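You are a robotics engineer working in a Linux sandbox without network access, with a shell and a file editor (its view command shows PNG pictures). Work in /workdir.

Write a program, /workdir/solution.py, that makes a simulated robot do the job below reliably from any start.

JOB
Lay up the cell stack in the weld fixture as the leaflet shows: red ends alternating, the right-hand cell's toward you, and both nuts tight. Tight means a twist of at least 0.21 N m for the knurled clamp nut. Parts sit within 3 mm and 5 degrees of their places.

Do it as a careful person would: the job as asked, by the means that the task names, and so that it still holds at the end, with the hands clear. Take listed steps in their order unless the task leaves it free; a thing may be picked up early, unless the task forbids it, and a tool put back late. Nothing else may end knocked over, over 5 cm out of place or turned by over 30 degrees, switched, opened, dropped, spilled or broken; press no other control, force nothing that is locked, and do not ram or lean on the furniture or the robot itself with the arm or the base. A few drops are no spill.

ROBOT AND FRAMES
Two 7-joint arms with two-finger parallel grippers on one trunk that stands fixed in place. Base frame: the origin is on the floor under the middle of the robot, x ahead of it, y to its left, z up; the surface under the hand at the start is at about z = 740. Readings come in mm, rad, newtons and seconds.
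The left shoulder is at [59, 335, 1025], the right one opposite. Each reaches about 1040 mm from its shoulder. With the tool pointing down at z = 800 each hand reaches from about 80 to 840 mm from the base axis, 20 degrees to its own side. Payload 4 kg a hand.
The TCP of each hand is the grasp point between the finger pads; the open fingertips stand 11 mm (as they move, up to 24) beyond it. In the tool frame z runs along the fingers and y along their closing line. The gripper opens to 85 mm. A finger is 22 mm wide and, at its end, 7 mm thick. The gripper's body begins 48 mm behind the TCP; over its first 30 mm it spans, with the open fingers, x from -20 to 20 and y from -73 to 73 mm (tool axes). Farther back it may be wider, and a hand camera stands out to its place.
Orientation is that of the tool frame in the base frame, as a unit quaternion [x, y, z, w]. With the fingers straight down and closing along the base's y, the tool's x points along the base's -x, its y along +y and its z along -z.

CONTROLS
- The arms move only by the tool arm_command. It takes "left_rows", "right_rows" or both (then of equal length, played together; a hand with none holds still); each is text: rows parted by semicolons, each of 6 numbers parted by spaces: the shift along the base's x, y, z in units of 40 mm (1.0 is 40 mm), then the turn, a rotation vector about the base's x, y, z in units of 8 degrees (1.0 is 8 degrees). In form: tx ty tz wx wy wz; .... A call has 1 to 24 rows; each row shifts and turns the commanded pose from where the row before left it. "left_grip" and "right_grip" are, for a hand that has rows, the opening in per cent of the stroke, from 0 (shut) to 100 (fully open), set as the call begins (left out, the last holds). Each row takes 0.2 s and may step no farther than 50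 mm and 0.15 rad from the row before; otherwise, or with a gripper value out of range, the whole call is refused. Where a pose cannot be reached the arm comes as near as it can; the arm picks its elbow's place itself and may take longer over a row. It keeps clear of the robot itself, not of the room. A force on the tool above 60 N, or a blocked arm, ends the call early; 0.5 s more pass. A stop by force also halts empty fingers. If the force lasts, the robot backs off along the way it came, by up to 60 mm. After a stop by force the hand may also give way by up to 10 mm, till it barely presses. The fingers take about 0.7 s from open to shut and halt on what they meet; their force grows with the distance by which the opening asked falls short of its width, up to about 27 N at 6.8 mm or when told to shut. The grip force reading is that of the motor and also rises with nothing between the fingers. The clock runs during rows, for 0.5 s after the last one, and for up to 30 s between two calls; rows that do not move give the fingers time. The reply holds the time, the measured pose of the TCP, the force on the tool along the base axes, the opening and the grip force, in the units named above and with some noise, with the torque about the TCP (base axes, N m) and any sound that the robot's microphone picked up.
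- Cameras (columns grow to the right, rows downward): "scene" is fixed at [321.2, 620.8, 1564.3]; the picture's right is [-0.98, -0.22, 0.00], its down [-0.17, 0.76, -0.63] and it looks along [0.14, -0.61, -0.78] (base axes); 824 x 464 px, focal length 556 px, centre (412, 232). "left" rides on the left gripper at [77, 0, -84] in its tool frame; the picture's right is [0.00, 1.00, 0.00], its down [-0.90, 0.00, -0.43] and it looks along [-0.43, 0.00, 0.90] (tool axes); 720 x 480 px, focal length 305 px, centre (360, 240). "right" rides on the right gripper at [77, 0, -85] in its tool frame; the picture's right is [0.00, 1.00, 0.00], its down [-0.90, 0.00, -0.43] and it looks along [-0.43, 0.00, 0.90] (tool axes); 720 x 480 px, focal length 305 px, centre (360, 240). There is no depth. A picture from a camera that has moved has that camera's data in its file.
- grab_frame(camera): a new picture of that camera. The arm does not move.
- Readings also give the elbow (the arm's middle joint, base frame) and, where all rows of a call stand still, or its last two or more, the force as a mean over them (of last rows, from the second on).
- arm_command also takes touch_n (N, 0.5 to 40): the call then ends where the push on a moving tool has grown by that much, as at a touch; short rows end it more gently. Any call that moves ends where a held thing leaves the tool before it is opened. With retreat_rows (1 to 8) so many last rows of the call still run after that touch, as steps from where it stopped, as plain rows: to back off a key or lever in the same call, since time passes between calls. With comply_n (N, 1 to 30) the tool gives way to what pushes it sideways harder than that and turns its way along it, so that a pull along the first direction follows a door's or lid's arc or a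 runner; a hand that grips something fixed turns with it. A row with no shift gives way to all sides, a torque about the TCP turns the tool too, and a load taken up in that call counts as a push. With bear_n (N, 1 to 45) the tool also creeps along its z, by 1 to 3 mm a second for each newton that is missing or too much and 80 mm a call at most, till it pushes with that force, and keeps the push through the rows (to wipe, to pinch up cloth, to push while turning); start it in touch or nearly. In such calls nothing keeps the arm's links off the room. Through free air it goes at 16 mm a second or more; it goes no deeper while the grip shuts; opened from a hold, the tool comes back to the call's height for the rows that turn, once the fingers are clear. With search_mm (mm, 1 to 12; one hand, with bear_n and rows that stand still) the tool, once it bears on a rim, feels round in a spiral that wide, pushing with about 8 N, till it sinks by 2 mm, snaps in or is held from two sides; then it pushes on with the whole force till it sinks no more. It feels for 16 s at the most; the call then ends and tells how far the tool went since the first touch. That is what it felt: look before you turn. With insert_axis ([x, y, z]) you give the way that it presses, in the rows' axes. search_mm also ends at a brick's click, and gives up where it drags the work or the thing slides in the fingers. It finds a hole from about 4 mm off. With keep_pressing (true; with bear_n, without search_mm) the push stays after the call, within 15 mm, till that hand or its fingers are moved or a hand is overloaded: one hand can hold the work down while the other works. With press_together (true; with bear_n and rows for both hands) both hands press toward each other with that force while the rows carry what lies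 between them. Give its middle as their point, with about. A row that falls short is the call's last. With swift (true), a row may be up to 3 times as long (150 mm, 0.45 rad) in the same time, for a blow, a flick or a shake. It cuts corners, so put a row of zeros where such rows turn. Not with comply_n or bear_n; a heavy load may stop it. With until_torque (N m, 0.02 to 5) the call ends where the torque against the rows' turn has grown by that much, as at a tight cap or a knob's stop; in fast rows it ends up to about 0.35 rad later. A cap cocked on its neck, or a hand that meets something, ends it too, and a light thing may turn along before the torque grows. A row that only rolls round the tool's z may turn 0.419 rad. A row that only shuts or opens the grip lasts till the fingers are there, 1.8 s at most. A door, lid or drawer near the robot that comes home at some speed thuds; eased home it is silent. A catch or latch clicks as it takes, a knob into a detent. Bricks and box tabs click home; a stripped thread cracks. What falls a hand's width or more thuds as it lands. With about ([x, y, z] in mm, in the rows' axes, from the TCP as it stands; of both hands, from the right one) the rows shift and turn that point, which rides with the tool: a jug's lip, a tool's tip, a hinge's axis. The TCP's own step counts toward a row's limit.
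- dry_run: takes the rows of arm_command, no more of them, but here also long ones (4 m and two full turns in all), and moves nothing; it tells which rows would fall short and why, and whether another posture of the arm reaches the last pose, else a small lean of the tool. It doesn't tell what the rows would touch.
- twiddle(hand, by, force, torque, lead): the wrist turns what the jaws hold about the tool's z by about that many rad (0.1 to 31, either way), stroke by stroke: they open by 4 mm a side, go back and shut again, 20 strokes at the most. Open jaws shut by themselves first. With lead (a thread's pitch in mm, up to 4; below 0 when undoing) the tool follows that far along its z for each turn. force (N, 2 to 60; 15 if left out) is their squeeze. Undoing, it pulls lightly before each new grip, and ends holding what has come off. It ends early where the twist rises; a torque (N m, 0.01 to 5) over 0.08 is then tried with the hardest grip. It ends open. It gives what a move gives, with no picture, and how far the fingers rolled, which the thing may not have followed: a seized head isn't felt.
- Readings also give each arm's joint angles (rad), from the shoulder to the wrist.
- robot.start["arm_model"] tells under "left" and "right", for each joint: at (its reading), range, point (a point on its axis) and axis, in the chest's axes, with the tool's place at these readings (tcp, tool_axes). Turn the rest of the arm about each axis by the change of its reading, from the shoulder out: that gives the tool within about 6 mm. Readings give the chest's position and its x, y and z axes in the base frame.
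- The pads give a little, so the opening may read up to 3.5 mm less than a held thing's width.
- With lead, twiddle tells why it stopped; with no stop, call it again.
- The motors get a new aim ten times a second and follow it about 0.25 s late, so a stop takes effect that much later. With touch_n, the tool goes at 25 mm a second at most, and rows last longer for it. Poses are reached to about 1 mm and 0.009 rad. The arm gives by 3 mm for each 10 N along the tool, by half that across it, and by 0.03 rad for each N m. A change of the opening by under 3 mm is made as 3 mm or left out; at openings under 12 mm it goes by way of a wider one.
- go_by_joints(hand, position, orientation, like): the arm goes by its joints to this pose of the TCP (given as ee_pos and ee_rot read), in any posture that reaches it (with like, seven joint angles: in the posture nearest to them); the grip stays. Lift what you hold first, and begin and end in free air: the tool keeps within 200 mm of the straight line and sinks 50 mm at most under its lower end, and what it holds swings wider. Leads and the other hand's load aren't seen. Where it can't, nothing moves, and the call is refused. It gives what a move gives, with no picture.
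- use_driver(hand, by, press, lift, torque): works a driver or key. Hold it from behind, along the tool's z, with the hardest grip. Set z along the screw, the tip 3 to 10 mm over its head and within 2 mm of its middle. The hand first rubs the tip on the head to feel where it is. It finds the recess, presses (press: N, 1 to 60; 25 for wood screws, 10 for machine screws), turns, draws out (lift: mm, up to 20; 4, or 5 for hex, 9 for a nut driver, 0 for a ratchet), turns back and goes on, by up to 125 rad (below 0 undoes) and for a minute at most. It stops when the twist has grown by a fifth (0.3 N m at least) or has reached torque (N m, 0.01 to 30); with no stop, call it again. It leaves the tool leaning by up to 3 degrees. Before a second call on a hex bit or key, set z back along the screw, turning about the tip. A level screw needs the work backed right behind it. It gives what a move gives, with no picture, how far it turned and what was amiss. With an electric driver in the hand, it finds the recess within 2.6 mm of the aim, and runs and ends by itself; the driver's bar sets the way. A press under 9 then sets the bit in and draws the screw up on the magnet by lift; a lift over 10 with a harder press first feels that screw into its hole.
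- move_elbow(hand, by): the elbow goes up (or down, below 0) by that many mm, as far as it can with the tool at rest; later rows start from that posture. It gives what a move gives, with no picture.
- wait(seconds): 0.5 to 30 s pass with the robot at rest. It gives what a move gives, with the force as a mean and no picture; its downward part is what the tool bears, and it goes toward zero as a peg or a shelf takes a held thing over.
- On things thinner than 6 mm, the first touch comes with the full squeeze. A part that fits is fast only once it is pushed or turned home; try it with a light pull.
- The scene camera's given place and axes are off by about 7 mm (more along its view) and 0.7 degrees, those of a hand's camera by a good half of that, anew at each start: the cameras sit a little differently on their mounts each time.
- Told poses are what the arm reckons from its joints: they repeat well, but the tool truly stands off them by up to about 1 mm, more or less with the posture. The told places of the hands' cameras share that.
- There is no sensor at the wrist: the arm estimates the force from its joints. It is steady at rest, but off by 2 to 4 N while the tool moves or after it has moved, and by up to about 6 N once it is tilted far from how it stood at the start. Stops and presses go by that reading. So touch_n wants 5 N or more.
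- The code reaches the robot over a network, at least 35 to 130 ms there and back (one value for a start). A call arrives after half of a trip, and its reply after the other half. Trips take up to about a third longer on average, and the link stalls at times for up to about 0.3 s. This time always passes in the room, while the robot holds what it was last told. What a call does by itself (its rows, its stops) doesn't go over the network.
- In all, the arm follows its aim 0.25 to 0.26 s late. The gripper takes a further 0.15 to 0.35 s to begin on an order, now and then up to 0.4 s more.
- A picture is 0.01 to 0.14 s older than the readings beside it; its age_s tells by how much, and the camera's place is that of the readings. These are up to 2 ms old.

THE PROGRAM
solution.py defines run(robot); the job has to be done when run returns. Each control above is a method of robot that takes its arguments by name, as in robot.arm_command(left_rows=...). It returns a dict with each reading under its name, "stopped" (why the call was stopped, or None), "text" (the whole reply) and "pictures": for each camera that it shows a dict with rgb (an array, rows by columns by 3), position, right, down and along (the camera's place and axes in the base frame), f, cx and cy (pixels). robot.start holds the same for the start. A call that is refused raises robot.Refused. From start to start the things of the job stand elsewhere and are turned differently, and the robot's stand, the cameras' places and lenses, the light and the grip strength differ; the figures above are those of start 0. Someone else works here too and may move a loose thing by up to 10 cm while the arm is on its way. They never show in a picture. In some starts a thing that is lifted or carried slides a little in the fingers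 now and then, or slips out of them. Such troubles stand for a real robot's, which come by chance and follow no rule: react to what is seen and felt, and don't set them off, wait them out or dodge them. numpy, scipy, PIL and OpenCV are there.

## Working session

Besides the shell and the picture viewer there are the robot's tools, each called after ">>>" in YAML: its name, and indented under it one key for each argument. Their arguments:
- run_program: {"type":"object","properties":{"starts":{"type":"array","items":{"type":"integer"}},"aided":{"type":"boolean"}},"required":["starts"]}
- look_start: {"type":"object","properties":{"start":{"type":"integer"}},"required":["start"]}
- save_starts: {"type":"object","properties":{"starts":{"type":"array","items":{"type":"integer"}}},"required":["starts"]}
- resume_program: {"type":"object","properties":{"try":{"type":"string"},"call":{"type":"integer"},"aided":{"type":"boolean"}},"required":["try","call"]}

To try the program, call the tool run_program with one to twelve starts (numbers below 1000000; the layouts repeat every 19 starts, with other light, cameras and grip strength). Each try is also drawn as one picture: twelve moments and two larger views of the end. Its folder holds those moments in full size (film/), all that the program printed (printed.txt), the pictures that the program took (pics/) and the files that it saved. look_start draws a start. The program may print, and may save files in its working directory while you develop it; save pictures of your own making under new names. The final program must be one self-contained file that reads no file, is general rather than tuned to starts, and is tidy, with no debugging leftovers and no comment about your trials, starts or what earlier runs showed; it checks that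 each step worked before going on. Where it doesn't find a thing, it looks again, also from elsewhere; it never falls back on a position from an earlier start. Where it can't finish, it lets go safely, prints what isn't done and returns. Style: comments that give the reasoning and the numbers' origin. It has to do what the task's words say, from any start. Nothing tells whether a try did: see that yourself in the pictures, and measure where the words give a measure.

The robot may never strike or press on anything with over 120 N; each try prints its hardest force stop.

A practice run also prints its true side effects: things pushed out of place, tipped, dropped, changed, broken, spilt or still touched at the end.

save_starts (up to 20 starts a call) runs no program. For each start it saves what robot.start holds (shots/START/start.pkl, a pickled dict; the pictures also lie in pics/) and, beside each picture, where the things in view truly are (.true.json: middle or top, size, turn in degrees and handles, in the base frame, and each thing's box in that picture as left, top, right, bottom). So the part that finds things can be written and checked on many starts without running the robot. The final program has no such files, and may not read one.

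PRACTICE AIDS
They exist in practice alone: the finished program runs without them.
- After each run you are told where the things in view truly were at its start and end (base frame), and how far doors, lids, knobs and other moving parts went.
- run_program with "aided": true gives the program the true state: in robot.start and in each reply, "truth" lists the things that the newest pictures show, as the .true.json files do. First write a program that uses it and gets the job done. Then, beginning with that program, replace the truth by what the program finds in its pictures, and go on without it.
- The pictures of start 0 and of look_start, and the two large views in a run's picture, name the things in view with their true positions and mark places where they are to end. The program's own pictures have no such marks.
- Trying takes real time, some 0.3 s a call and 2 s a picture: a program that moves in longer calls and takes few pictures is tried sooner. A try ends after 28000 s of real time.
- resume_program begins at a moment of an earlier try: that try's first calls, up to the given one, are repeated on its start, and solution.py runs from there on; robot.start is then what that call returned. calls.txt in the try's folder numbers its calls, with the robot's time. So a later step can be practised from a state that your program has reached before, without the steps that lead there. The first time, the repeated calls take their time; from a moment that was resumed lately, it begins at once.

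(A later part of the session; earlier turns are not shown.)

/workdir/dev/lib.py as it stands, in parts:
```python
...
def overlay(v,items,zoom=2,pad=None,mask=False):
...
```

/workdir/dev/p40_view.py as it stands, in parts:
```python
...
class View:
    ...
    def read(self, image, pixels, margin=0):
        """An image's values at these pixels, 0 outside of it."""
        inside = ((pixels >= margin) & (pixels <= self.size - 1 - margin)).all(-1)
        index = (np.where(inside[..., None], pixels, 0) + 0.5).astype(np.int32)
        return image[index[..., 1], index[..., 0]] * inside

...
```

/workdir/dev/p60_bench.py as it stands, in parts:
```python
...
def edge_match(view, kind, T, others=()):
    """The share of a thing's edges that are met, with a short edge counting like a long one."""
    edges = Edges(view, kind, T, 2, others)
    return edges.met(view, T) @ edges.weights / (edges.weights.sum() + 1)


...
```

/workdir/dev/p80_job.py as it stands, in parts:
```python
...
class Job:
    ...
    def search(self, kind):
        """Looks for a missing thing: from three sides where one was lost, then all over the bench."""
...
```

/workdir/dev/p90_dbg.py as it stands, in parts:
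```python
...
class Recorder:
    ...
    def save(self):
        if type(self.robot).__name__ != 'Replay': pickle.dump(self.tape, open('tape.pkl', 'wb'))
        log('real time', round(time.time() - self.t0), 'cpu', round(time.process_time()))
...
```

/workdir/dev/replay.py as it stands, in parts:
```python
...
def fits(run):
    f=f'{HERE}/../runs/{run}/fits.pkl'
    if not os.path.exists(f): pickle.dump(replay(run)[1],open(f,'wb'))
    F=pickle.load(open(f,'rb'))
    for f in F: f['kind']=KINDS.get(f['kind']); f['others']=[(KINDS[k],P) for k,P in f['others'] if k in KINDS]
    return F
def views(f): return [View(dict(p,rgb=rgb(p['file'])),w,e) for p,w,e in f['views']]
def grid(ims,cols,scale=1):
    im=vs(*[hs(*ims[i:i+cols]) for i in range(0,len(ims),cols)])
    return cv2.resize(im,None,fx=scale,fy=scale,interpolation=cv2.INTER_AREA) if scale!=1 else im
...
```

```bash
cd /workdir/dev; cat t25.py t22.py lib.py tape.py mkresume.py build.py replay.py ed.py
```

```text
import pickle,sys,re,numpy as np
from scipy.spatial.transform import Rotation as R
T=pickle.load(open(f'/workdir/runs/{sys.argv[1]}/tape.pkl','rb')); s=sys.argv[2]
for i in range(int(sys.argv[3]),int(sys.argv[4])+1):
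    n,k,r=T[i]
    if isinstance(r,str) or s+'_ee_pos' not in r: continue
    M=R.from_quat(r[s+'_ee_rot']).as_matrix(); m=re.search('joints allow.*',r['text'])
    print(i,n[:7],r['t'],r[s+'_ee_pos'],'yaw %.0f'%np.degrees(np.arctan2(-M[0,1],M[1,1])),r[s+'_joint angles'],'w',r[s+'_width'],r[s+'_wrist_force'],r[s+'_ft_torque'],r['stopped'] or '',m and m.group(0)[-40:])
from replay import *
run=sys.argv[1]; sel=sys.argv[2]; zoom=float(sys.argv[3]) if len(sys.argv)>3 else 1; pad=int(sys.argv[4]) if len(sys.argv)>4 else None; cols=int(sys.argv[5]) if len(sys.argv)>5 else 2
ims=[]
for f in fits(run):
    call,by,k,score=f['call'],f['by'],f['kind'],f['score']
    if eval(sel):
        v=views(f)[-1]; print(call,by,k.name,show(f['T']),show(f['out']),np.round(score,2),round(colour_at(v,k,f['out'],True),2) if k.patches else '')
        ims.append(overlay(v,[(k,f['out'],f['others'])],int(np.ceil(zoom)),pad))
save('../v/m.png',grid(ims[:12],cols,zoom/np.ceil(zoom)))
import glob, os, pickle, json, time
HERE=os.path.dirname(os.path.abspath(__file__))
for f in sorted(glob.glob(HERE+'/p[0-9]*.py')): exec(compile(open(f).read(),f,'exec'))
np.set_printoptions(precision=2,suppress=True,linewidth=170)
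def save(n,im): cv2.imwrite(n,np.ascontiguousarray(im[...,::-1]))
def vs(*ims):
    w=max(i.shape[1] for i in ims); return np.vstack([np.pad(i,((0,4),(0,w-i.shape[1]),(0,0))) for i in ims])
def hs(*ims):
    w=max(i.shape[0] for i in ims); return np.hstack([np.pad(i,((0,w-i.shape[0]),(0,4),(0,0))) for i in ims])
def overlay(v,items,zoom=2,pad=None,mask=False):
    im=np.clip(v.image,0,255).astype(np.uint8)
    if mask: im[v.open==0]=im[v.open==0]//2+np.uint8([60,0,60])
    im=cv2.resize(im,None,fx=zoom,fy=zoom,interpolation=cv2.INTER_CUBIC); A=[np.zeros((0,2))]
    for shape,T,others in items:
        e=Edges(v,shape,T,2,others); uv=v.project(carry(T,e.points)); A.append(uv)
        met=(e.strength*np.exp(-.5*((e.found-e.across(v,T)[:,None])/.8)**2)).max(1,initial=0)
        for p,m in zip(uv,met): cv2.circle(im,tuple(np.round(((p+.5)*zoom-.5)*16).astype(int)),18,(0,255,0) if m>.4 else (255,0,255),-1,cv2.LINE_AA,4)
    A=np.concatenate(A)
    if pad is not None and len(A):
        lo=np.maximum(A.min(0)-pad,0).astype(int)*zoom; hi=(A.max(0)+pad).astype(int)*zoom; im=im[lo[1]:hi[1],lo[0]:hi[0]]
    return np.ascontiguousarray(im[::-1,::-1])
def shot(n):
    st=pickle.load(open(f'{HERE}/../shots/{n}/start.pkl','rb')); T={}
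    for c in ('scene','left','right'):
        for t in json.load(open(f'{HERE}/../shots/{n}/pics/000_{c}.true.json'))['things']: T[(t['name'],tuple(t['centre']))]=t
    px=[t['centre'] for t in T.values() if t['name']=='pressure plate']; F=np.array([px[0][0]-45,(px[0][1]+px[1][1])/2+261,740])
    return st,list(T.values()),F
import pickle,sys,numpy as np
T=pickle.load(open(f'/workdir/runs/{sys.argv[1]}/tape.pkl','rb'))
for i in sys.argv[2:]:
    n,k,r=T[int(i)]; print('---',i,n,{a:(b if not isinstance(b,str) else b[:150]+'...%d rows'%(b.count(';')+1)) for a,b in k.items()}); print(r if isinstance(r,str) else r['text'])
# python3 mkresume.py run call [extra] -> builds solution.py that continues from that snapshot
import sys,pickle,base64,zlib,os,subprocess
name,call=sys.argv[1],int(sys.argv[2]); snapf=f'/workdir/runs/{name}/snaps.pkl'
if os.path.exists(snapf):
    S=pickle.load(open(snapf,'rb'))
    if call not in S: print('have',list(S)); sys.exit(1)
    s=S[call]
else:
    from replay import *
    job,_,ns=replay(name,call); s=state_of(job); pickle.dump({call:s},open(snapf,'wb'))
blob=base64.b64encode(zlib.compress(pickle.dumps(s))).decode()
open('resume_extra.py','w').write(f'''
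import base64, zlib
_init = Job.__init__
def _resumed(job, robot):
    _init(job, robot); restore(job, pickle.loads(zlib.decompress(base64.b64decode("{blob}"))))
Job.__init__ = _resumed
''')
subprocess.run(['python3','build.py','resume_extra.py',*sys.argv[3:]])
import glob,sys
final='--final' in sys.argv
parts=sorted(glob.glob('/workdir/dev/p[0-9]*.py'))
src=''.join(open(f).read() for f in parts if not(final and 'dbg' in f))
if final: src=''.join(l for l in src.splitlines(True) if not l.rstrip().endswith('# dbg'))
for extra in sys.argv[1:]:
    if extra!='--final': src+='\n\n'+open('/workdir/dev/'+extra).read()
open('/workdir/solution.py','w').write(src); compile(src,'s','exec'); print(len(src.splitlines()),'lines')
# replays a recorded try offline with the program that ran it, and keeps the inputs of every fit
from lib import *
import lib,sys,io,contextlib
from PIL import Image
class End(BaseException): pass
class Replay:
    class Refused(Exception): pass
    def __init__(s,run,stop=None):
        s.dir=f'{HERE}/../runs/{run}'; s.tape=pickle.load(open(s.dir+'/tape.pkl','rb')); s.i=0; s.stop=stop
        s.files=sorted((f for f in glob.glob(s.dir+'/pics/*.png') if not os.path.basename(f).startswith('000')),key=lambda f:int(os.path.basename(f).split('_')[0])); s.k=0
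        s.start=s.tape[0][2]
        for c,p in s.start['pictures'].items(): p['file']=f'{s.dir}/pics/000_{c}.png'; p['rgb']=rgb(p['file'])
    def __getattr__(s,name):
        def call(**kw):
            s.i+=1
            if s.i>=len(s.tape) or (s.stop and s.i>s.stop): raise End()
            n,k,r=s.tape[s.i]
            if n!=name: print('DIVERGED at',s.i,n,name,file=sys.stderr); raise End()
            if isinstance(r,str): raise s.Refused(r)
            r=dict(r)
            if r.get('pictures'):
                r['pictures']={c:dict(p,rgb=rgb(s.files[s.k]),file=s.files[s.k]) for c,p in r['pictures'].items()}; s.k+=1
            return r
        return call
def rgb(f): return np.array(Image.open(f).convert('RGB'))
KINDS={k.name:k for k in (*PARTS,FIXTURE,LEAFLET)}
def replay(run,stop=None,current=False,quiet=True):
    ns={}; exec(compile(open(f'{HERE}/../solution.py' if current else f'{HERE}/../runs/{run}/solution.py').read(),'sol','exec'),ns); fits=[]
    V=ns['View']; i0,c0,s0=V.__init__,V.correct,ns['settle']
    def init(s,p,w,e): s.raw=({k:v for k,v in p.items() if k!='rgb'},w); i0(s,p,w,e)
    def corr(s,e): s.err=np.array(e); c0(s,e)
    def settle(views,kind,T,spread,reach,others=(),about=None,**kw):
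        out=s0(views,kind,T,spread,reach,others,about,**kw); by=sys._getframe(1).f_code.co_name
        if by=='best_fit': by=sys._getframe(2).f_code.co_name; by=sys._getframe(3).f_code.co_name if by=='refit' else by
        if by not in('<genexpr>','sightings'): fits.append(dict(call=ns['CALLS'][0],by=by,views=[(*v.raw,v.err) for v in views],kind=kind.name,T=T,out=out[0],score=out[1],others=[(k.name,P) for k,P in others],about=about,spread=spread,reach=reach))
        return out
    V.__init__,V.correct,ns['settle']=init,corr,settle
    job=ns['Job'](ns['Recorder'](Replay(run,stop)))
    with contextlib.redirect_stdout(io.StringIO() if quiet else sys.stdout):
        try: job.do()
        except End: pass
        except ns['Trouble'] as t: print('Trouble',t)
    return job,fits,ns
def fits(run):
    f=f'{HERE}/../runs/{run}/fits.pkl'
    if not os.path.exists(f): pickle.dump(replay(run)[1],open(f,'wb'))
    F=pickle.load(open(f,'rb'))
    for f in F: f['kind']=KINDS.get(f['kind']); f['others']=[(KINDS[k],P) for k,P in f['others'] if k in KINDS]
    return F
def views(f): return [View(dict(p,rgb=rgb(p['file'])),w,e) for p,w,e in f['views']]
def grid(ims,cols,scale=1):
    im=vs(*[hs(*ims[i:i+cols]) for i in range(0,len(ims),cols)])
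    return cv2.resize(im,None,fx=scale,fy=scale,interpolation=cv2.INTER_AREA) if scale!=1 else im
if __name__=='__main__':
    replay(sys.argv[1],int(sys.argv[2]) if len(sys.argv)>2 else None,quiet=False)
def edit(f,*pairs):
    s=open(f).read()
    for a,b in pairs:
        assert s.count(a)==1,(f,a,s.count(a))
        s=s.replace(a,b)
    open(f,'w').write(s)
```

```bash
cd /workdir/dev; sed -n '/^\[14[0-9] /,/^\[240 /p' ../runs/018_start4/printed.txt | cut -c1-200 | head -70; python3 t25.py 018_start4 right 158 184 | cut -c1-260
```

```text
[140 242s]   anchor 0.57 (0.26 0.01 -0.17 | -0.09 0.04 -0.02) miss (0.31 0.24 51.33 | 0.44 -0.08 0.08)
[141 246s]   fed False short 0 (-0.73 0.05 -0.94 | -0.09 0.49 -0.51) [ 1.5  1.1 -1.2]
[148 255s]   seated [0.65 0.64] 0.64 (-0.71 0.01 -2.00 | 0.02 -0.05 -0.12) [0.64 0.32 0.32 0.21 0.2  0.14 0.25 0.28]
[149 255s] right plate direct right cost 6.4 grasp 180 -12 72 (693.35 -454.08 743.79 | -0.09 0.09 0.16) -> (647.92 -177.68 754.00 | 0.00 0.00 0.18)
[152 263s]   inspect True (-0.25 -0.11 -0.35 | -0.08 -0.12 0.17)
[155 266s]   hover 0.46 1.0 (-0.23 0.03 0.23 | 0.04 0.37 -0.03) (692.87 -454.16 743.67 | -0.13 0.34 0.31)
[158 271s]   gripped 8.0 43.7 [-0.1  0.2 -0.7] (0.53 0.61 -0.55 | 0.34 0.04 -0.11)
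[163 279s]   held ['0.42', '0.35', '0.26', '0.41', '0.27', '0.51', '0.24', '0.30', '0.18', '0.10', '0.46'] (0.40 -0.02 -0.14 | 0.00 12.23 0.01)
[163 279s]   in hand (0.40 -0.02 -0.14 | 0.00 12.23 0.01) w 8.0
[165 281s]   anchor 0.61 (-0.03 -0.13 -0.04 | 0.01 0.02 0.00) miss (0.14 -0.18 59.40 | -0.01 0.11 -0.04)
[167 282s]   anchor 0.59 (-0.35 0.14 -0.09 | 0.03 0.01 0.00) miss (-0.03 -0.56 56.76 | -0.02 0.06 -0.06)
[169 283s]   anchor 0.59 (-0.17 0.13 0.01 | 0.02 0.01 0.00) miss (-0.06 -0.11 52.59 | -0.00 0.08 -0.06)
[170 286s]   fed True short 0 (4.42 -0.68 19.68 | 0.09 -0.32 -0.18) [ 0.5 -1.2 -5.1]
[170 286s]   CAUGHT
[176 293s]   held ['0.20', '0.16', '0.44', '0.09', '0.42', '0.10', '0.50', '0.36', '0.10', '0.27', '0.13'] (1.58 -0.01 -6.91 | 0.00 -0.77 0.01)
[176 293s]   in hand (1.58 -0.01 -6.91 | 0.00 -0.77 0.01) w 8.0
[178 295s]   anchor 0.59 (-0.00 0.12 -0.01 | 0.02 0.00 0.01) miss (-0.03 0.50 59.91 | 0.12 0.07 -0.08)
[180 296s]   anchor 0.59 (-0.19 0.06 -0.10 | 0.02 0.02 0.00) miss (0.23 0.40 55.85 | 0.12 0.09 -0.09)
[181 300s]   fed True short 0 (0.81 -0.29 11.76 | -0.13 0.10 0.07) [ 1.2  0.8 -2.1]
[181 300s]   CAUGHT
[187 307s]   held ['0.61', '0.53', '0.39', '0.12', '0.30', '0.10', '0.24', '0.19', '0.12', '0.29', '0.11'] (0.19 -0.00 0.08 | 0.00 -0.11 0.01)
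[187 307s]   in hand (0.19 -0.00 0.00 | 0.00 -0.07 0.01) w 8.0
[189 308s]   anchor 0.6 (-0.16 0.04 -0.11 | 0.01 -0.00 -0.02) miss (0.58 1.91 60.46 | 0.39 -0.20 -0.31)
[191 310s]   anchor 0.6 (-0.09 0.10 -0.14 | 0.02 0.02 0.00) miss (0.21 -0.27 56.50 | -0.26 0.02 0.20)
[193 311s]   anchor 0.61 (-0.31 -0.00 -0.15 | 0.01 0.02 -0.01) miss (-0.12 0.64 52.58 | -0.25 0.07 0.21)
[194 315s]   fed True short 0 (0.28 0.08 11.58 | 0.21 0.18 0.20) [-0.4  0.7 -2.5]
[194 315s]   CAUGHT
[200 322s]   held ['0.62', '0.31', '0.40', '0.12', '0.31', '0.10', '0.24', '0.19', '0.12', '0.30', '0.11'] (0.16 -0.01 0.30 | -0.00 -6.62 0.01)
[200 322s]   in hand (0.02 -0.00 -0.02 | 0.00 -0.04 0.01) w 8.0
[202 323s]   anchor 0.58 (0.08 -0.23 0.28 | 0.01 -0.01 -0.02) miss (0.12 -0.93 60.08 | -0.16 -0.50 -0.17)
[204 325s]   anchor 0.6 (-0.24 0.07 -0.12 | 0.01 0.02 -0.00) miss (0.41 -1.04 56.65 | 0.09 0.34 0.24)
[205 329s]   fed True short 0 (-0.53 -0.10 11.84 | 0.10 0.21 -0.37) [-0.7  0.7 -3.9]
[205 329s]   CAUGHT
[211 336s]   held ['0.62', '0.32', '0.40', '0.16', '0.31', '0.09', '0.25', '0.20', '0.14', '0.28', '0.10'] (0.13 0.00 0.28 | -0.00 -6.65 0.00)
[211 336s]   in hand (0.02 0.00 0.03 | -0.00 -0.02 -0.00) w 8.0
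[213 337s]   anchor 0.59 (-0.09 0.03 -0.25 | 0.02 0.03 0.01) miss (1.69 0.60 59.98 | 0.02 0.18 0.31)
[215 338s]   anchor 0.59 (-0.25 0.15 -0.16 | 0.03 0.00 -0.01) miss (0.11 -0.20 55.83 | 0.03 0.17 0.29)
[217 340s]   anchor 0.59 (-0.03 0.28 -0.12 | 0.01 0.01 -0.00) miss (0.63 -0.11 53.63 | 0.04 0.12 -0.22)
[218 344s]   fed True short 0 (1.17 0.21 11.41 | 0.22 -0.33 -0.38) [ 1.3  1.  -3.1]
[218 344s]   CAUGHT
[224 350s]   held ['0.63', '0.55', '0.40', '0.15', '0.31', '0.10', '0.26', '0.20', '0.13', '0.29', '0.15'] (0.06 0.00 -0.25 | 0.00 -0.03 0.00)
[224 350s]   in hand (0.06 0.00 -0.02 | 0.00 -0.02 0.00) w 8.0
[226 352s]   anchor 0.59 (-0.17 0.16 -0.09 | 0.01 -0.01 0.02) miss (-0.54 -0.86 60.31 | -0.05 -0.05 -0.25)
[228 353s]   anchor 0.58 (-0.13 0.13 -0.15 | 0.02 0.00 -0.01) miss (-0.76 0.38 55.52 | -0.03 -0.09 0.29)
[229 357s]   fed True short 0 (0.09 -0.11 11.73 | -0.13 0.04 -0.37) [-0.5  1.  -3.6]
[229 357s]   CAUGHT
Trouble: the right plate did not go in
[231 360s] TROUBLE the right plate did not go in
[235 366s]   held ['0.46', '0.38', '0.41', '0.18', '0.31', '0.06', '0.26', '0.20', '0.15', '0.31', '0.08'] (0.73 0.00 0.32 | -0.00 -6.66 0.01)
[235 366s]   in hand (0.40 0.01 0.00 | 0.00 -0.17 0.01) w 8.0
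[237 370s]   set down (0.45 -0.04 13.41 | -0.10 -0.23 0.08) [ 1.   0.2 -2.5]
[240 373s] right plate direct right cost 6.4 grasp 180 -12 72 (692.87 -454.16 743.67 | -0.13 0.34 0.31) -> (647.92 -177.68 754.00 | 0.00 0.00 0.18)
158 arm_com 271.0 [688.2, -454.0, 842.6] yaw -180 [-0.41, 0.869, -0.374, 1.276, 0.321, 0.853, 0.007] w 8.0 [-0.1, 0.2, -0.7] [0.01, -0.07, -0.04]  rn about the tool's z of: [3.84, -3.491]
159 arm_com 272.6 [687.5, -454.2, 872.7] yaw -179 [-0.421, 0.834, -0.405, 1.246, 0.333, 0.922, 0.002] w 8.0 [-1.1, -0.8, -6.6] [0.12, -0.14, 0.08]  rn about the tool's z of: [3.84, -3.491]
160 arm_com 274.4 [688.5, -453.7, 990.8] yaw -179 [-0.408, 0.735, -0.424, 1.038, 0.276, 1.218, 0.054] w 8.0 [-0.5, -1.4, -5.4] [0.38, -0.16, -0.03]  n about the tool's z of: [3.491, -3.316]
161 arm_com 277.2 [607.5, -177.1, 989.5] yaw -180 [0.065, 0.553, -0.407, 1.361, 0.332, 1.086, -0.517] w 8.0 [-0.1, -0.3, -4.4] [0.04, -0.22, 0.15]  n about the tool's z of: [3.491, -4.014]
162 arm_com 278.7 [607.6, -177.7, 931.5] yaw -180 [0.075, 0.606, -0.377, 1.468, 0.361, 0.93, -0.553] w 8.0 [-0.8, 0.5, -4.8] [-0.05, -0.28, 0.19]  n about the tool's z of: [3.491, -4.189]
164 arm_com 280.6 [647.9, -177.4, 913.1] yaw 180 [0.077, 0.859, -0.405, 1.028, 0.311, 1.314, -0.433] w 8.0 [-0.2, 1.3, -2.8] [-0.11, 0.07, 0.13]  rn about the tool's z of: [2.967, -3.84]
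166 arm_com 281.8 [647.3, -177.8, 909.9] yaw -180 [0.075, 0.859, -0.405, 1.04, 0.312, 1.302, -0.435] w 8.0 [-0.5, 0.2, -3.1] [0.02, 0.03, 0.09]  rn about the tool's z of: [3.142, -3.84]
168 arm_com 283.0 [647.4, -177.1, 906.3] yaw -180 [0.077, 0.862, -0.403, 1.044, 0.312, 1.295, -0.436] w 8.0 [0.3, 0.1, -2.9] [0.07, 0.12, -0.02]  rn about the tool's z of: [3.142, -3.84]
170 arm_com 286.3 [651.2, -177.8, 873.4] yaw -180 [0.077, 0.894, -0.387, 1.086, 0.318, 1.213, -0.442] w 8.0 [0.5, -1.2, -5.1] [0.26, 0.13, 0.13] stopped in row 13 (right hand): the force on the tool changed by as much as was asked; the commanded pose now lies 
172 arm_com 288.9 [651.4, -177.6, 921.6] yaw -180 [0.084, 0.85, -0.391, 1.009, 0.298, 1.328, -0.422] w 8.0 [0.8, 0.5, -4.1] [0.0, 0.09, -0.05]  rn about the tool's z of: [2.967, -3.84]
173 arm_com 290.5 [651.7, -177.2, 990.7] yaw -180 [0.103, 0.813, -0.389, 0.853, 0.278, 1.511, -0.393] w 8.0 [-0.2, 0.1, -4.0] [-0.02, -0.04, 0.08]  n about the tool's z of: [2.967, -3.665]
174 arm_com 291.7 [612.6, -177.1, 990.2] yaw -180 [0.084, 0.712, -0.398, 1.052, 0.26, 1.422, -0.431] w 8.0 [1.4, 0.6, -3.4] [0.01, 0.01, -0.06]  rn about the tool's z of: [2.967, -3.84]
175 arm_com 293.3 [612.4, -177.7, 931.5] yaw -180 [0.063, 0.756, -0.415, 1.173, 0.293, 1.271, -0.463] w 8.0 [0.2, -0.1, -4.2] [0.04, -0.1, 0.16]  n about the tool's z of: [3.316, -4.014]
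177 arm_com 294.8 [648.6, -177.1, 919.8] yaw -180 [0.08, 0.843, -0.396, 1.033, 0.304, 1.309, -0.431] w 8.0 [1.2, 1.4, -5.1] [-0.07, 0.26, 0.05]  rn about the tool's z of: [2.967, -3.84]
179 arm_com 295.9 [649.1, -177.2, 916.1] yaw -180 [0.08, 0.846, -0.394, 1.04, 0.304, 1.299, -0.431] w 8.0 [0.9, 1.1, -3.8] [-0.08, 0.17, 0.03]  rn about the tool's z of: [3.142, -3.84]
181 arm_com 299.9 [649.7, -177.4, 872.0] yaw -180 [0.084, 0.887, -0.375, 1.105, 0.316, 1.196, -0.442] w 8.0 [1.2, 0.8, -2.1] [-0.06, 0.19, 0.02] stopped in row 16 (right hand): the force on the tool changed by as much as was asked; the commanded pose now lies 
183 arm_com 302.6 [649.1, -177.5, 927.6] yaw -180 [0.091, 0.833, -0.379, 1.025, 0.293, 1.321, -0.419] w 8.0 [-0.6, -1.2, -5.8] [0.27, -0.27, -0.03]  rn about the tool's z of: [2.967, -3.84]
184 arm_com 304.3 [649.1, -177.8, 996.3] yaw -180 [0.108, 0.796, -0.377, 0.867, 0.274, 1.506, -0.389] w 8.0 [-0.6, -0.5, -4.9] [0.11, 0.05, 0.0]  n about the tool's z of: [2.967, -3.665]
```

```bash
cd /workdir/dev; sed -n '/^\[34[0-9] /,/^\[475 /p' ../runs/018_start1/printed.txt | cut -c1-200 | head -110
```

```text
[343 512s]   seated [0.71 0.71] 0.71 (0.75 0.20 -0.49 | -0.10 -0.10 -0.12) [0.71 0.71 0.7  0.31 0.21 0.21]
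[344 512s] left nut direct right cost 0.5 grasp 330 0 4 (315.17 -96.77 739.91 | 0.04 0.06 0.00) -> (496.68 32.10 865.00 | 0.00 0.00 -90.06)
[346 517s]   inspect True (0.08 -0.66 -0.71 | -0.00 -0.00 0.00)
[349 520s]   hover 0.58 1.0 (-0.11 0.03 0.29 | -0.05 -0.07 0.00) (315.14 -97.39 739.49 | -0.01 -0.00 0.00)
[352 525s]   gripped 29.2 34.7 [-0.2 -0.5  0.1] (-0.52 0.60 -0.77 | -0.09 0.15 -0.45)
[357 534s]   held ['0.60', '0.63', '0.61', '0.63', '0.54', '0.61', '0.21', '0.19', '0.13', '0.29', '0.12'] (-2.07 -0.08 3.22 | 0.01 0.95 0.00)
[357 534s]   in hand (-2.07 -0.08 3.22 | 0.01 0.95 0.00) w 29.2
[359 535s]   held ['0.75', '0.67', '0.65', '0.65', '0.60', '0.59', '0.63', '0.58', '0.64', '0.52', '0.11'] (-0.44 0.01 0.52 | 0.01 0.10 -0.00)
[359 535s]   in hand (-0.09 0.00 0.10 | 0.01 -0.04 -0.00) w 29.2
[359 535s]   anchor 0.67 (0.17 0.28 -0.46 | -0.00 -0.00 -0.00) miss (0.58 0.38 15.79 | 0.22 0.17 0.16)
[361 536s]   held ['0.75', '0.68', '0.65', '0.65', '0.61', '0.60', '0.64', '0.60', '0.65', '0.54', '0.13'] (-0.34 0.00 0.41 | 0.00 0.10 -0.00)
[361 536s]   in hand (-0.06 -0.00 0.07 | 0.01 -0.02 -0.00) w 29.2
[361 536s]   anchor 0.67 (0.01 0.22 -0.52 | -0.02 -0.00 0.01) miss (-0.37 -0.42 10.45 | -0.23 0.13 0.13)
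[363 537s]   held ['0.76', '0.68', '0.65', '0.65', '0.59', '0.58', '0.64', '0.59', '0.66', '0.54', '0.11'] (-0.31 0.00 0.37 | 0.00 0.17 -0.00)
[363 537s]   in hand (-0.05 0.00 0.06 | 0.00 -0.02 -0.00) w 29.2
[363 537s]   anchor 0.66 (-0.12 0.06 -0.40 | -0.02 0.00 -0.01) miss (0.33 0.47 8.32 | -0.10 -0.34 -0.33)
[365 538s]   held ['0.76', '0.68', '0.66', '0.65', '0.61', '0.60', '0.64', '0.61', '0.66', '0.29', '0.12'] (-0.27 -0.00 0.31 | 0.00 0.19 -0.00)
[365 538s]   in hand (-0.04 -0.00 0.04 | 0.00 -0.01 -0.00) w 29.2
[365 538s]   anchor 0.66 (0.05 0.12 -0.54 | -0.01 0.00 -0.00) miss (-0.06 0.09 6.66 | -0.16 0.15 0.15)
[366 540s]   fed True short 0 (-0.46 0.26 6.67 | 0.27 0.14 0.32) [-0.7 -0.3  0.7]
[366 540s]   CAUGHT
[372 544s]   held ['0.75', '0.67', '0.65', '0.64', '0.59', '0.58', '0.63', '0.59', '0.64', '0.47', '0.12'] (-0.37 -0.00 0.47 | -0.00 0.22 -0.00)
[372 544s]   in hand (-0.04 -0.01 0.07 | 0.00 -0.01 -0.00) w 29.2
[374 545s]   held ['0.76', '0.68', '0.65', '0.65', '0.60', '0.59', '0.64', '0.60', '0.66', '0.53', '0.12'] (-0.26 0.02 0.27 | 0.00 0.25 -0.00)
[374 545s]   in hand (-0.03 0.02 0.01 | 0.00 0.00 -0.00) w 29.2
[374 545s]   anchor 0.68 (-0.01 0.08 -0.25 | -0.01 -0.00 -0.00) miss (0.42 -0.78 15.44 | -0.16 0.14 -0.33)
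[376 546s]   held ['0.76', '0.68', '0.66', '0.65', '0.60', '0.59', '0.64', '0.60', '0.66', '0.32', '0.10'] (-0.30 0.00 0.35 | 0.00 0.33 -0.00)
[376 546s]   in hand (-0.01 -0.00 0.02 | 0.00 0.01 -0.00) w 29.2
[376 546s]   anchor 0.67 (-0.01 0.19 -0.36 | -0.01 0.01 -0.01) miss (0.30 0.27 11.36 | -0.15 0.15 0.15)
[377 548s]   fed True short 0 (-0.69 0.52 6.79 | 0.67 0.35 0.23) [-1.2 -1.2 -0.1]
[377 548s]   CAUGHT
[383 553s]   held ['0.75', '0.67', '0.65', '0.64', '0.60', '0.57', '0.62', '0.59', '0.64', '0.52', '0.11'] (-0.26 0.00 0.32 | -0.00 0.21 0.00)
[383 553s]   in hand (-0.02 -0.00 0.05 | 0.00 -0.00 -0.00) w 29.2
[385 554s]   held ['0.75', '0.67', '0.65', '0.65', '0.59', '0.58', '0.63', '0.59', '0.65', '0.30', '0.10'] (-0.29 0.02 0.30 | 0.00 0.34 -0.00)
[385 554s]   in hand (-0.02 0.02 0.00 | 0.00 0.01 -0.00) w 29.2
[385 554s]   anchor 0.65 (0.12 0.18 -0.32 | -0.02 0.01 -0.01) miss (-0.96 0.47 14.61 | -0.20 -0.19 -0.40)
[387 555s]   held ['0.75', '0.67', '0.65', '0.64', '0.60', '0.57', '0.63', '0.60', '0.65', '0.54', '0.11'] (-0.22 0.01 0.24 | 0.00 0.29 -0.00)
[387 555s]   in hand (-0.01 0.01 0.01 | 0.00 0.01 -0.00) w 29.2
[387 555s]   anchor 0.66 (0.11 0.09 -0.31 | -0.02 0.00 -0.01) miss (-1.10 -0.23 11.04 | -0.21 -0.20 0.09)
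[388 557s]   fed True short 0 (0.19 -0.44 6.95 | 0.22 -0.17 0.17) [ 0.6 -1.2  1.6]
[388 557s]   CAUGHT
[394 561s]   held ['0.73', '0.65', '0.62', '0.62', '0.57', '0.55', '0.61', '0.56', '0.63', '0.51', '0.09'] (-0.30 -0.03 0.41 | -0.00 0.33 0.00)
[394 561s]   in hand (0.01 -0.04 0.06 | 0.00 0.00 -0.00) w 29.2
[396 563s]   held ['0.74', '0.65', '0.64', '0.62', '0.58', '0.55', '0.62', '0.58', '0.64', '0.51', '0.10'] (-0.23 0.02 0.23 | -0.00 0.26 0.00)
[396 563s]   in hand (-0.02 0.01 -0.00 | 0.00 0.01 -0.00) w 29.2
[396 563s]   anchor 0.68 (-0.04 -0.06 -0.05 | -0.01 0.00 0.01) miss (1.30 -0.11 15.73 | -0.30 -0.23 0.10)
[398 564s]   held ['0.75', '0.67', '0.64', '0.64', '0.57', '0.57', '0.62', '0.57', '0.65', '0.52', '0.11'] (-0.21 0.01 0.23 | 0.00 0.36 -0.00)
[398 564s]   in hand (-0.00 -0.00 0.00 | 0.00 0.01 -0.00) w 29.2
[398 564s]   anchor 0.67 (0.12 0.12 -0.29 | -0.02 0.00 -0.01) miss (0.05 -0.15 11.14 | 0.16 0.35 -0.40)
[400 565s]   held ['0.76', '0.66', '0.65', '0.65', '0.58', '0.58', '0.63', '0.58', '0.65', '0.39', '0.11'] (-0.21 0.02 0.22 | 0.00 0.29 -0.00)
[400 565s]   in hand (-0.01 0.02 -0.00 | 0.00 0.01 -0.00) w 29.2
[400 565s]   anchor 0.67 (-0.03 0.01 -0.38 | -0.01 0.00 -0.00) miss (1.08 0.21 8.19 | 0.19 -0.15 0.10)
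[401 566s]   fed True short 0 (0.25 0.19 6.87 | -0.32 -0.33 0.22) [ 0.  -0.7  1.1]
[401 566s]   CAUGHT
[407 571s]   held ['0.74', '0.65', '0.63', '0.62', '0.58', '0.55', '0.62', '0.56', '0.64', '0.32', '0.09'] (-0.34 -0.03 0.47 | -0.00 0.33 0.00)
[407 571s]   in hand (0.00 -0.04 0.07 | -0.00 0.00 -0.00) w 29.2
[409 572s]   held ['0.75', '0.67', '0.65', '0.63', '0.57', '0.55', '0.61', '0.56', '0.65', '0.52', '0.10'] (-0.21 0.04 0.17 | -0.00 0.30 0.00)
[409 572s]   in hand (-0.03 0.04 -0.03 | -0.00 0.01 0.00) w 29.2
[409 572s]   anchor 0.68 (-0.20 0.18 -0.34 | -0.01 0.00 -0.02) miss (0.30 0.96 16.00 | 0.15 0.41 0.11)
[411 573s]   held ['0.76', '0.68', '0.65', '0.64', '0.59', '0.55', '0.62', '0.59', '0.66', '0.53', '0.10'] (-0.15 0.01 0.15 | 0.00 0.32 -0.00)
[411 573s]   in hand (0.01 0.01 -0.02 | 0.00 0.02 0.00) w 29.2
[411 573s]   anchor 0.66 (-0.06 0.22 -0.19 | -0.02 0.01 -0.01) miss (-0.44 0.73 10.37 | -0.25 -0.16 0.10)
[413 574s]   held ['0.76', '0.68', '0.66', '0.65', '0.59', '0.57', '0.63', '0.59', '0.66', '0.54', '0.11'] (-0.16 0.00 0.18 | 0.00 0.32 -0.00)
[413 574s]   in hand (0.01 -0.00 -0.02 | 0.00 0.02 0.00) w 29.2
[413 574s]   anchor 0.67 (0.09 0.11 -0.51 | -0.00 -0.00 -0.01) miss (0.69 0.93 8.37 | 0.25 -0.08 -0.40)
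[415 576s]   held ['0.75', '0.67', '0.64', '0.63', '0.59', '0.57', '0.61', '0.58', '0.64', '0.53', '0.11'] (-0.15 0.01 0.16 | -0.00 0.22 0.00)
[415 576s]   in hand (-0.00 0.01 -0.01 | -0.00 0.01 0.00) w 29.2
[415 576s]   anchor 0.67 (0.07 0.10 -0.38 | -0.02 0.00 -0.02) miss (0.37 1.12 6.87 | -0.21 -0.10 0.11)
[416 577s]   fed True short 0 (0.19 0.06 6.87 | -0.09 -0.16 0.34) [-0.7  1.3  1.3]
[416 577s]   CAUGHT
[422 582s]   held ['0.72', '0.63', '0.61', '0.61', '0.56', '0.53', '0.60', '0.56', '0.62', '0.50', '0.10'] (-0.31 -0.02 0.46 | -0.01 0.27 0.00)
[422 582s]   in hand (0.00 -0.03 0.09 | -0.00 -0.01 -0.00) w 29.2
[424 583s]   held ['0.72', '0.64', '0.63', '0.62', '0.57', '0.55', '0.60', '0.56', '0.63', '0.50', '0.10'] (-0.28 0.02 0.28 | -0.00 0.37 0.00)
[424 583s]   in hand (-0.02 0.02 -0.01 | -0.00 0.01 -0.00) w 29.2
[424 583s]   anchor 0.69 (0.12 0.00 -0.49 | 0.00 -0.01 -0.00) miss (0.56 -0.38 14.70 | -0.12 0.00 0.10)
[426 584s]   held ['0.73', '0.64', '0.62', '0.62', '0.55', '0.57', '0.60', '0.55', '0.63', '0.49', '0.08'] (-0.19 0.00 0.20 | -0.00 0.42 0.00)
[426 584s]   in hand (0.01 0.00 -0.04 | 0.00 0.03 0.00) w 29.2
[426 584s]   anchor 0.67 (0.05 0.17 -0.21 | 0.00 -0.00 0.02) miss (-0.20 -1.62 11.66 | 0.41 0.09 -0.40)
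[428 585s]   held ['0.74', '0.66', '0.64', '0.64', '0.56', '0.56', '0.60', '0.57', '0.63', '0.45', '0.10'] (-0.17 0.00 0.16 | -0.00 0.26 0.00)
[428 585s]   in hand (-0.01 0.00 -0.02 | -0.00 0.02 0.00) w 29.2
[428 585s]   anchor 0.65 (-0.03 0.15 -0.40 | -0.02 0.00 -0.01) miss (-0.47 -1.15 7.46 | -0.09 0.02 0.10)
[430 586s]   held ['0.74', '0.65', '0.63', '0.63', '0.57', '0.55', '0.60', '0.56', '0.63', '0.53', '0.10'] (-0.14 0.01 0.15 | -0.00 0.19 0.00)
[430 586s]   in hand (-0.00 0.01 -0.00 | -0.00 0.01 -0.00) w 29.2
[430 586s]   anchor 0.67 (-0.04 0.24 -0.31 | -0.02 0.00 -0.00) miss (0.51 -0.95 6.87 | -0.05 0.10 0.10)
[431 588s]   fed True short 0 (0.41 0.09 6.87 | -0.17 0.09 0.22) [-0.6 -0.7  0.7]
[431 588s]   CAUGHT
Trouble: the left nut did not go in
[433 590s] TROUBLE the left nut did not go in
[437 596s]   held ['0.73', '0.65', '0.62', '0.63', '0.57', '0.59', '0.60', '0.14', '0.13', '0.33', '0.15'] (-0.30 0.03 0.30 | 0.00 0.35 -0.00)
[437 596s]   in hand (-0.03 0.02 -0.01 | 0.00 0.01 -0.00) w 29.2
[439 600s]   set down (-0.07 0.07 3.69 | 0.07 0.05 -0.02) [-0.8 -0.5  0.3]
[442 603s] left nut direct right cost 0.5 grasp 330 0 4 (315.14 -97.39 739.49 | -0.01 -0.00 0.00) -> (496.68 32.10 865.00 | 0.00 0.00 -90.06)
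[445 607s]   inspect True (2.79 -1.29 -0.35 | 0.00 -0.00 -0.00)
[448 610s]   hover 0.55 1.0 (-0.13 -0.15 -0.06 | -0.05 -0.04 0.00) (317.80 -98.83 739.08 | -0.06 -0.04 0.00)
[451 615s]   gripped 29.2 34.7 [-1.  -0.5  1. ] (-0.62 0.16 0.51 | -0.17 -0.02 -0.09)
[456 624s]   held ['0.61', '0.59', '0.58', '0.60', '0.51', '0.59', '0.53', '0.52', '0.13', '0.31', '0.14'] (-2.48 -0.07 3.20 | 0.01 0.78 0.00)
[456 624s]   in hand (0.13 0.15 0.31 | -0.01 -0.08 -0.00) w 29.2
[458 625s]   held ['0.62', '0.62', '0.59', '0.62', '0.53', '0.59', '0.54', '0.50', '0.57', '0.30', '0.15'] (-1.42 -0.15 1.56 | 0.01 -0.72 0.00)
[458 625s]   in hand (-0.11 0.05 0.12 | -0.01 -0.08 -0.00) w 29.2
[458 625s]   anchor 0.67 (-0.09 -0.07 -0.49 | -0.01 0.00 -0.00) miss (0.03 -0.07 15.46 | 0.00 -0.18 -0.21)
[460 626s]   held ['0.63', '0.63', '0.61', '0.63', '0.55', '0.61', '0.56', '0.50', '0.12', '0.32', '0.14'] (-1.39 -0.18 1.54 | 0.01 -0.56 0.00)
[460 626s]   in hand (-1.39 -0.18 1.54 | 0.01 -0.56 0.00) w 29.2
[460 626s]   anchor 0.68 (0.09 0.07 -0.29 | -0.00 0.00 0.01) miss (-1.56 0.44 12.29 | -0.24 -0.67 -0.23)
[462 627s]   held ['0.74', '0.67', '0.63', '0.65', '0.58', '0.62', '0.61', '0.57', '0.64', '0.45', '0.12'] (-0.48 -0.07 0.55 | 0.01 0.53 -0.00)
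[462 627s]   in hand (-0.05 -0.07 0.04 | 0.01 0.01 -0.00) w 29.2
[462 627s]   anchor 0.68 (0.12 0.02 -0.30 | -0.02 0.00 -0.02) miss (0.28 0.04 7.82 | 0.13 0.12 0.18)
[463 629s]   fed False short 0 (-0.72 0.30 -2.48 | 0.04 0.13 0.34) [-0.7  2.5  0.1]
[464 692s]   twiddle 0.3 16.232 None [496.33  32.68 883.6    0.01  -0.94  29.66]
[466 766s]   twiddle 0.3 15.708 None [496.23  31.88 881.4    0.22   0.06  29.55]
[468 818s]    !! twiddle the twist at the wrist rose to the torque asked for []
```

```bash
cd /workdir/runs; for d in 018*; do echo "== $d"; python3 - <<EOF
import re
cur=''
L=open('$d/printed.txt').read().splitlines()
for i,l in enumerate(L):
    if ' direct ' in l or 'STAGE' in l: cur=l[:95]
    m=re.search(r'in hand \((\S+) (\S+) (\S+) \| (\S+) (\S+) (\S+)\)',l)
    if m:
        v=[float(x) for x in m.groups()]
        if max(abs(x) for x in v[:3])>1.2 or abs(v[4])>1.5: print(cur); print('     ',L[i-1][:160]); print('     ',l)
EOF
done
```

```text
== 018_start1
[38 96s] middle separator direct right cost 0.6 grasp 180 18 58 (541.22 -326.14 744.64 | 0.32 0
      [52 122s]   held ['0.39', '0.54', '0.54', '0.25', '0.29', '0.33', '0.35', '0.44', '0.32', '0.30', '0.35'] (0.04 0.02 -0.44 | -0.01 -3.27 -0.03)
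      [52 122s]   in hand (0.04 0.02 -0.44 | -0.01 -3.27 -0.03) w 2.7
[198 318s] cell 3 from the right direct left cost 0.4 grasp 180 12 77 (531.18 235.30 745.57 | -
      [212 343s]   held ['0.42', '0.52', '0.52', '0.31', '0.21', '0.21', '0.52', '0.35', '0.28', '0.26', '0.21'] (1.60 -0.09 -4.89 | -0.05 -1.07 0.51)
      [212 343s]   in hand (1.60 -0.09 -4.89 | -0.05 -1.07 0.51) w 26.4
[344 512s] left nut direct right cost 0.5 grasp 330 0 4 (315.17 -96.77 739.91 | 0.04 0.06 0.00)
      [357 534s]   held ['0.60', '0.63', '0.61', '0.63', '0.54', '0.61', '0.21', '0.19', '0.13', '0.29', '0.12'] (-2.07 -0.08 3.22 | 0.01 0.95 0.00)
      [357 534s]   in hand (-2.07 -0.08 3.22 | 0.01 0.95 0.00) w 29.2
[442 603s] left nut direct right cost 0.5 grasp 330 0 4 (315.14 -97.39 739.49 | -0.01 -0.00 0.0
      [460 626s]   held ['0.63', '0.63', '0.61', '0.63', '0.55', '0.61', '0.56', '0.50', '0.12', '0.32', '0.14'] (-1.39 -0.18 1.54 | 0.01 -0.56 0.00)
      [460 626s]   in hand (-1.39 -0.18 1.54 | 0.01 -0.56 0.00) w 29.2
[482 856s] right nut direct left cost 0.8 grasp 30 0 4 (354.66 -173.40 740.13 | 0.05 -0.03 -0.0
      [495 877s]   held ['0.59', '0.61', '0.57', '0.61', '0.39', '0.59', '0.46', '0.20', '0.57', '0.23', '0.51'] (-2.52 -0.11 2.88 | 0.00 0.98 0.00)
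      [495 877s]   in hand (-2.52 -0.11 2.88 | 0.00 0.98 0.00) w 29.2
[631 1214s] far left bridge direct left cost 1.5 grasp 0 0 7.5 (398.51 349.40 739.78 | 0.11 -0.
      [644 1234s]   held ['0.33', '0.58', '0.62', '0.60', '0.59', '0.60', '0.54', '0.61', '0.60', '0.45', '0.60'] (-0.75 -0.07 -2.66 | -0.01 -2.80 0.01)
      [644 1234s]   in hand (-0.75 -0.07 -2.66 | -0.01 -2.80 0.01) w 16.0
== 018_start2
== 018_start3
[343 527s] left nut direct left cost 0.7 grasp 30 0 4 (432.39 -59.39 740.14 | 0.04 0.03 0.00) -
      [356 550s]   held ['0.56', '0.57', '0.54', '0.57', '0.49', '0.55', '0.53', '0.19', '0.54', '0.17', '0.14'] (-1.53 0.04 1.86 | -0.00 -0.74 -0.00)
      [356 550s]   in hand (-1.53 0.04 1.86 | -0.00 -0.74 -0.00) w 29.6
== 018_start4
[149 255s] right plate direct right cost 6.4 grasp 180 -12 72 (693.35 -454.08 743.79 | -0.09 0.
      [163 279s]   held ['0.42', '0.35', '0.26', '0.41', '0.27', '0.51', '0.24', '0.30', '0.18', '0.10', '0.46'] (0.40 -0.02 -0.14 | 0.00 12.23 0.01)
      [163 279s]   in hand (0.40 -0.02 -0.14 | 0.00 12.23 0.01) w 8.0
[149 255s] right plate direct right cost 6.4 grasp 180 -12 72 (693.35 -454.08 743.79 | -0.09 0.
      [176 293s]   held ['0.20', '0.16', '0.44', '0.09', '0.42', '0.10', '0.50', '0.36', '0.10', '0.27', '0.13'] (1.58 -0.01 -6.91 | 0.00 -0.77 0.01)
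      [176 293s]   in hand (1.58 -0.01 -6.91 | 0.00 -0.77 0.01) w 8.0
[240 373s] right plate direct right cost 6.4 grasp 180 -12 72 (692.87 -454.16 743.67 | -0.13 0.
      [254 392s]   held ['0.43', '0.36', '0.31', '0.41', '0.30', '0.51', '0.30', '0.31', '0.19', '0.08', '0.13'] (0.73 -0.02 -0.30 | 0.00 12.32 0.02)
      [254 392s]   in hand (0.73 -0.02 -0.30 | 0.00 12.32 0.02) w 8.0
[341 487s] right plate direct right cost 6.4 grasp 180 -12 72 (694.03 -453.90 743.93 | -0.14 0.
      [355 506s]   held ['0.38', '0.35', '0.32', '0.40', '0.29', '0.18', '0.32', '0.30', '0.26', '0.09', '0.36'] (0.40 -0.03 0.07 | 0.00 7.13 0.02)
      [355 506s]   in hand (0.40 -0.03 0.07 | 0.00 7.13 0.02) w 8.0
[341 487s] right plate direct right cost 6.4 grasp 180 -12 72 (694.03 -453.90 743.93 | -0.14 0.
      [366 518s]   held ['0.38', '0.45', '0.42', '0.17', '0.33', '0.16', '0.38', '0.29', '0.40', '0.29', '0.15'] (1.73 -0.01 -0.20 | 0.00 -0.29 0.01)
      [366 518s]   in hand (1.73 -0.01 -0.20 | 0.00 -0.29 0.01) w 8.0
[341 487s] right plate direct right cost 6.4 grasp 180 -12 72 (694.03 -453.90 743.93 | -0.14 0.
      [381 533s]   held ['0.50', '0.44', '0.44', '0.52', '0.35', '0.14', '0.39', '0.31', '0.46', '0.25', '0.14'] (-0.34 -0.01 -0.18 | -0.00 5.26 0.02)
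      [381 533s]   in hand (-0.34 -0.01 -0.18 | -0.00 5.26 0.02) w 8.0
== 018_start5
[480 1125s] near bridge direct right cost 1.7 grasp 180 0 7.5 (441.99 142.84 739.37 | -0.04 -0.
      [493 1145s]   held ['0.77', '0.58', '0.75', '0.61', '0.73', '0.62', '0.76', '0.61', '0.61', '0.40', '0.62'] (0.59 0.02 -2.98 | 0.00 -0.23 -0.01)
      [493 1145s]   in hand (-0.39 0.01 -1.38 | 0.00 -0.03 -0.01) w 15.9
== 018_start7
[318 514s] cell 4 from the right STAGE cell left cost 10.1 grasp 180 12 77 (780.16 347.14 739.3
      [333 548s]   held ['0.61', '0.53', '0.48', '0.31', '0.21', '0.27', '0.53', '0.38', '0.31', '0.21', '0.21'] (0.69 0.02 -1.80 | -0.03 0.45 0.01)
      [333 548s]   in hand (0.48 0.03 -1.56 | -0.03 0.38 -0.00) w 26.9
[340 562s] cell 4 from the right direct right cost 0.4 grasp 0 12 77 (447.36 -83.54 740.00 | 0.
      [353 583s]   held ['0.63', '0.59', '0.24', '0.38', '0.24', '0.28', '0.59', '0.41', '0.31', '0.18', '0.32'] (0.36 0.02 -3.93 | 0.03 0.13 -0.14)
      [353 583s]   in hand (-0.18 0.00 -2.25 | 0.04 -0.10 -0.16) w 26.5
[340 562s] cell 4 from the right direct right cost 0.4 grasp 0 12 77 (447.36 -83.54 740.00 | 0.
      [355 585s]   held ['0.71', '0.63', '0.44', '0.34', '0.20', '0.25', '0.63', '0.29', '0.32', '0.38', '0.23'] (0.54 0.01 -1.70 | -0.01 0.23 -0.03)
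      [355 585s]   in hand (0.41 0.02 -1.52 | -0.00 0.22 -0.02) w 26.5
```

```bash
cd /workdir/dev; time python3 t22.py 018_start4 "call in (163,176,187) and by=='held_pose' and max(score)>0.42" 1 ; ls ../runs/018_start4/pics | sed -n 40,70p
```

```text
163 held_pose pressure plate (622.64 -177.98 833.01 | -0.16 -7.02 0.59) (622.17 -177.96 833.02 | -0.16 -7.10 0.60) [0.64] 0.72
163 held_pose pressure plate (631.97 -177.88 834.74 | -0.16 -14.02 0.61) (629.24 -177.89 834.06 | -0.16 -12.25 0.61) [0.7] 0.96
163 held_pose pressure plate (631.97 -177.90 827.74 | -0.16 -14.02 0.61) (630.62 -177.89 827.69 | -0.16 -12.27 0.62) [0.68] 0.96
176 held_pose pressure plate (603.53 -177.87 832.80 | -0.04 6.90 0.10) (601.62 -177.86 832.87 | -0.04 7.16 0.11) [0.7] 0.72
176 held_pose pressure plate (594.20 -177.88 834.51 | -0.04 13.90 0.09) (593.71 -177.87 834.77 | -0.04 13.77 0.11) [0.64] 0.72
176 held_pose pressure plate (613.02 -177.86 825.24 | -0.04 -0.10 0.10) (610.40 -177.85 825.33 | -0.04 0.67 0.12) [0.7] 0.96
176 held_pose pressure plate (603.55 -177.87 825.80 | -0.04 6.90 0.10) (602.23 -177.86 826.08 | -0.04 6.64 0.12) [0.56] 0.96
187 held_pose pressure plate (612.01 -178.15 831.13 | -0.18 -0.06 0.36) (611.72 -178.15 831.14 | -0.18 0.02 0.37) [0.7] 0.96
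187 held_pose pressure plate (612.01 -178.15 831.13 | -0.18 -0.06 0.36) (611.67 -178.15 831.21 | -0.18 0.05 0.37) [0.7] 0.96
187 held_pose pressure plate (602.53 -178.20 831.71 | -0.18 6.94 0.34) (602.72 -178.20 831.94 | -0.18 6.59 0.35) [0.56] 0.96
187 held_pose pressure plate (612.01 -178.17 824.13 | -0.18 -0.06 0.36) (612.46 -178.17 824.36 | -0.18 -0.48 0.37) [0.49] 0.96
051_right.png
055_right.json
055_right.png
066_right.json
066_right.png
068_right.json
068_right.png
070_right.json
070_right.png
077_right.json
077_right.png
080_right.json
080_right.png
083_right.json
083_right.png
086_right.json
086_right.png
096_right.json
096_right.png
098_right.json
098_right.png
100_right.json
100_right.png
107_right.json
107_right.png
109_right.json
109_right.png
114_right.json
114_right.png
117_right.json
117_right.png
real	0m57.186s
user	1m8.848s
sys	0m0.675s
```

```bash
cd /workdir/dev; cat > t27.py <<'EOF'
from replay import *
run=sys.argv[1]; calls=[int(c) for c in sys.argv[2].split(',')]; zoom=int(sys.argv[3]); pad=int(sys.argv[4])
ims=[]
for c in calls:
    F=[f for f in fits(run) if f['call']==c and f['by'] in('held_pose','<listcomp>')]
    v=views(F[0])[-1]; k=F[0]['kind']
    best=max(F[1:],key=lambda f:edge_match(v,k,f['out']))
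    ims+= [overlay(v,[(k,F[0]['out'],())],zoom,pad),overlay(v,[(k,best['out'],())],zoom,pad)]
save('../v/m.png',grid(ims,2))
EOF
python3 t27.py 018_start4 163,187 2 40
```

```text
(no output)
```

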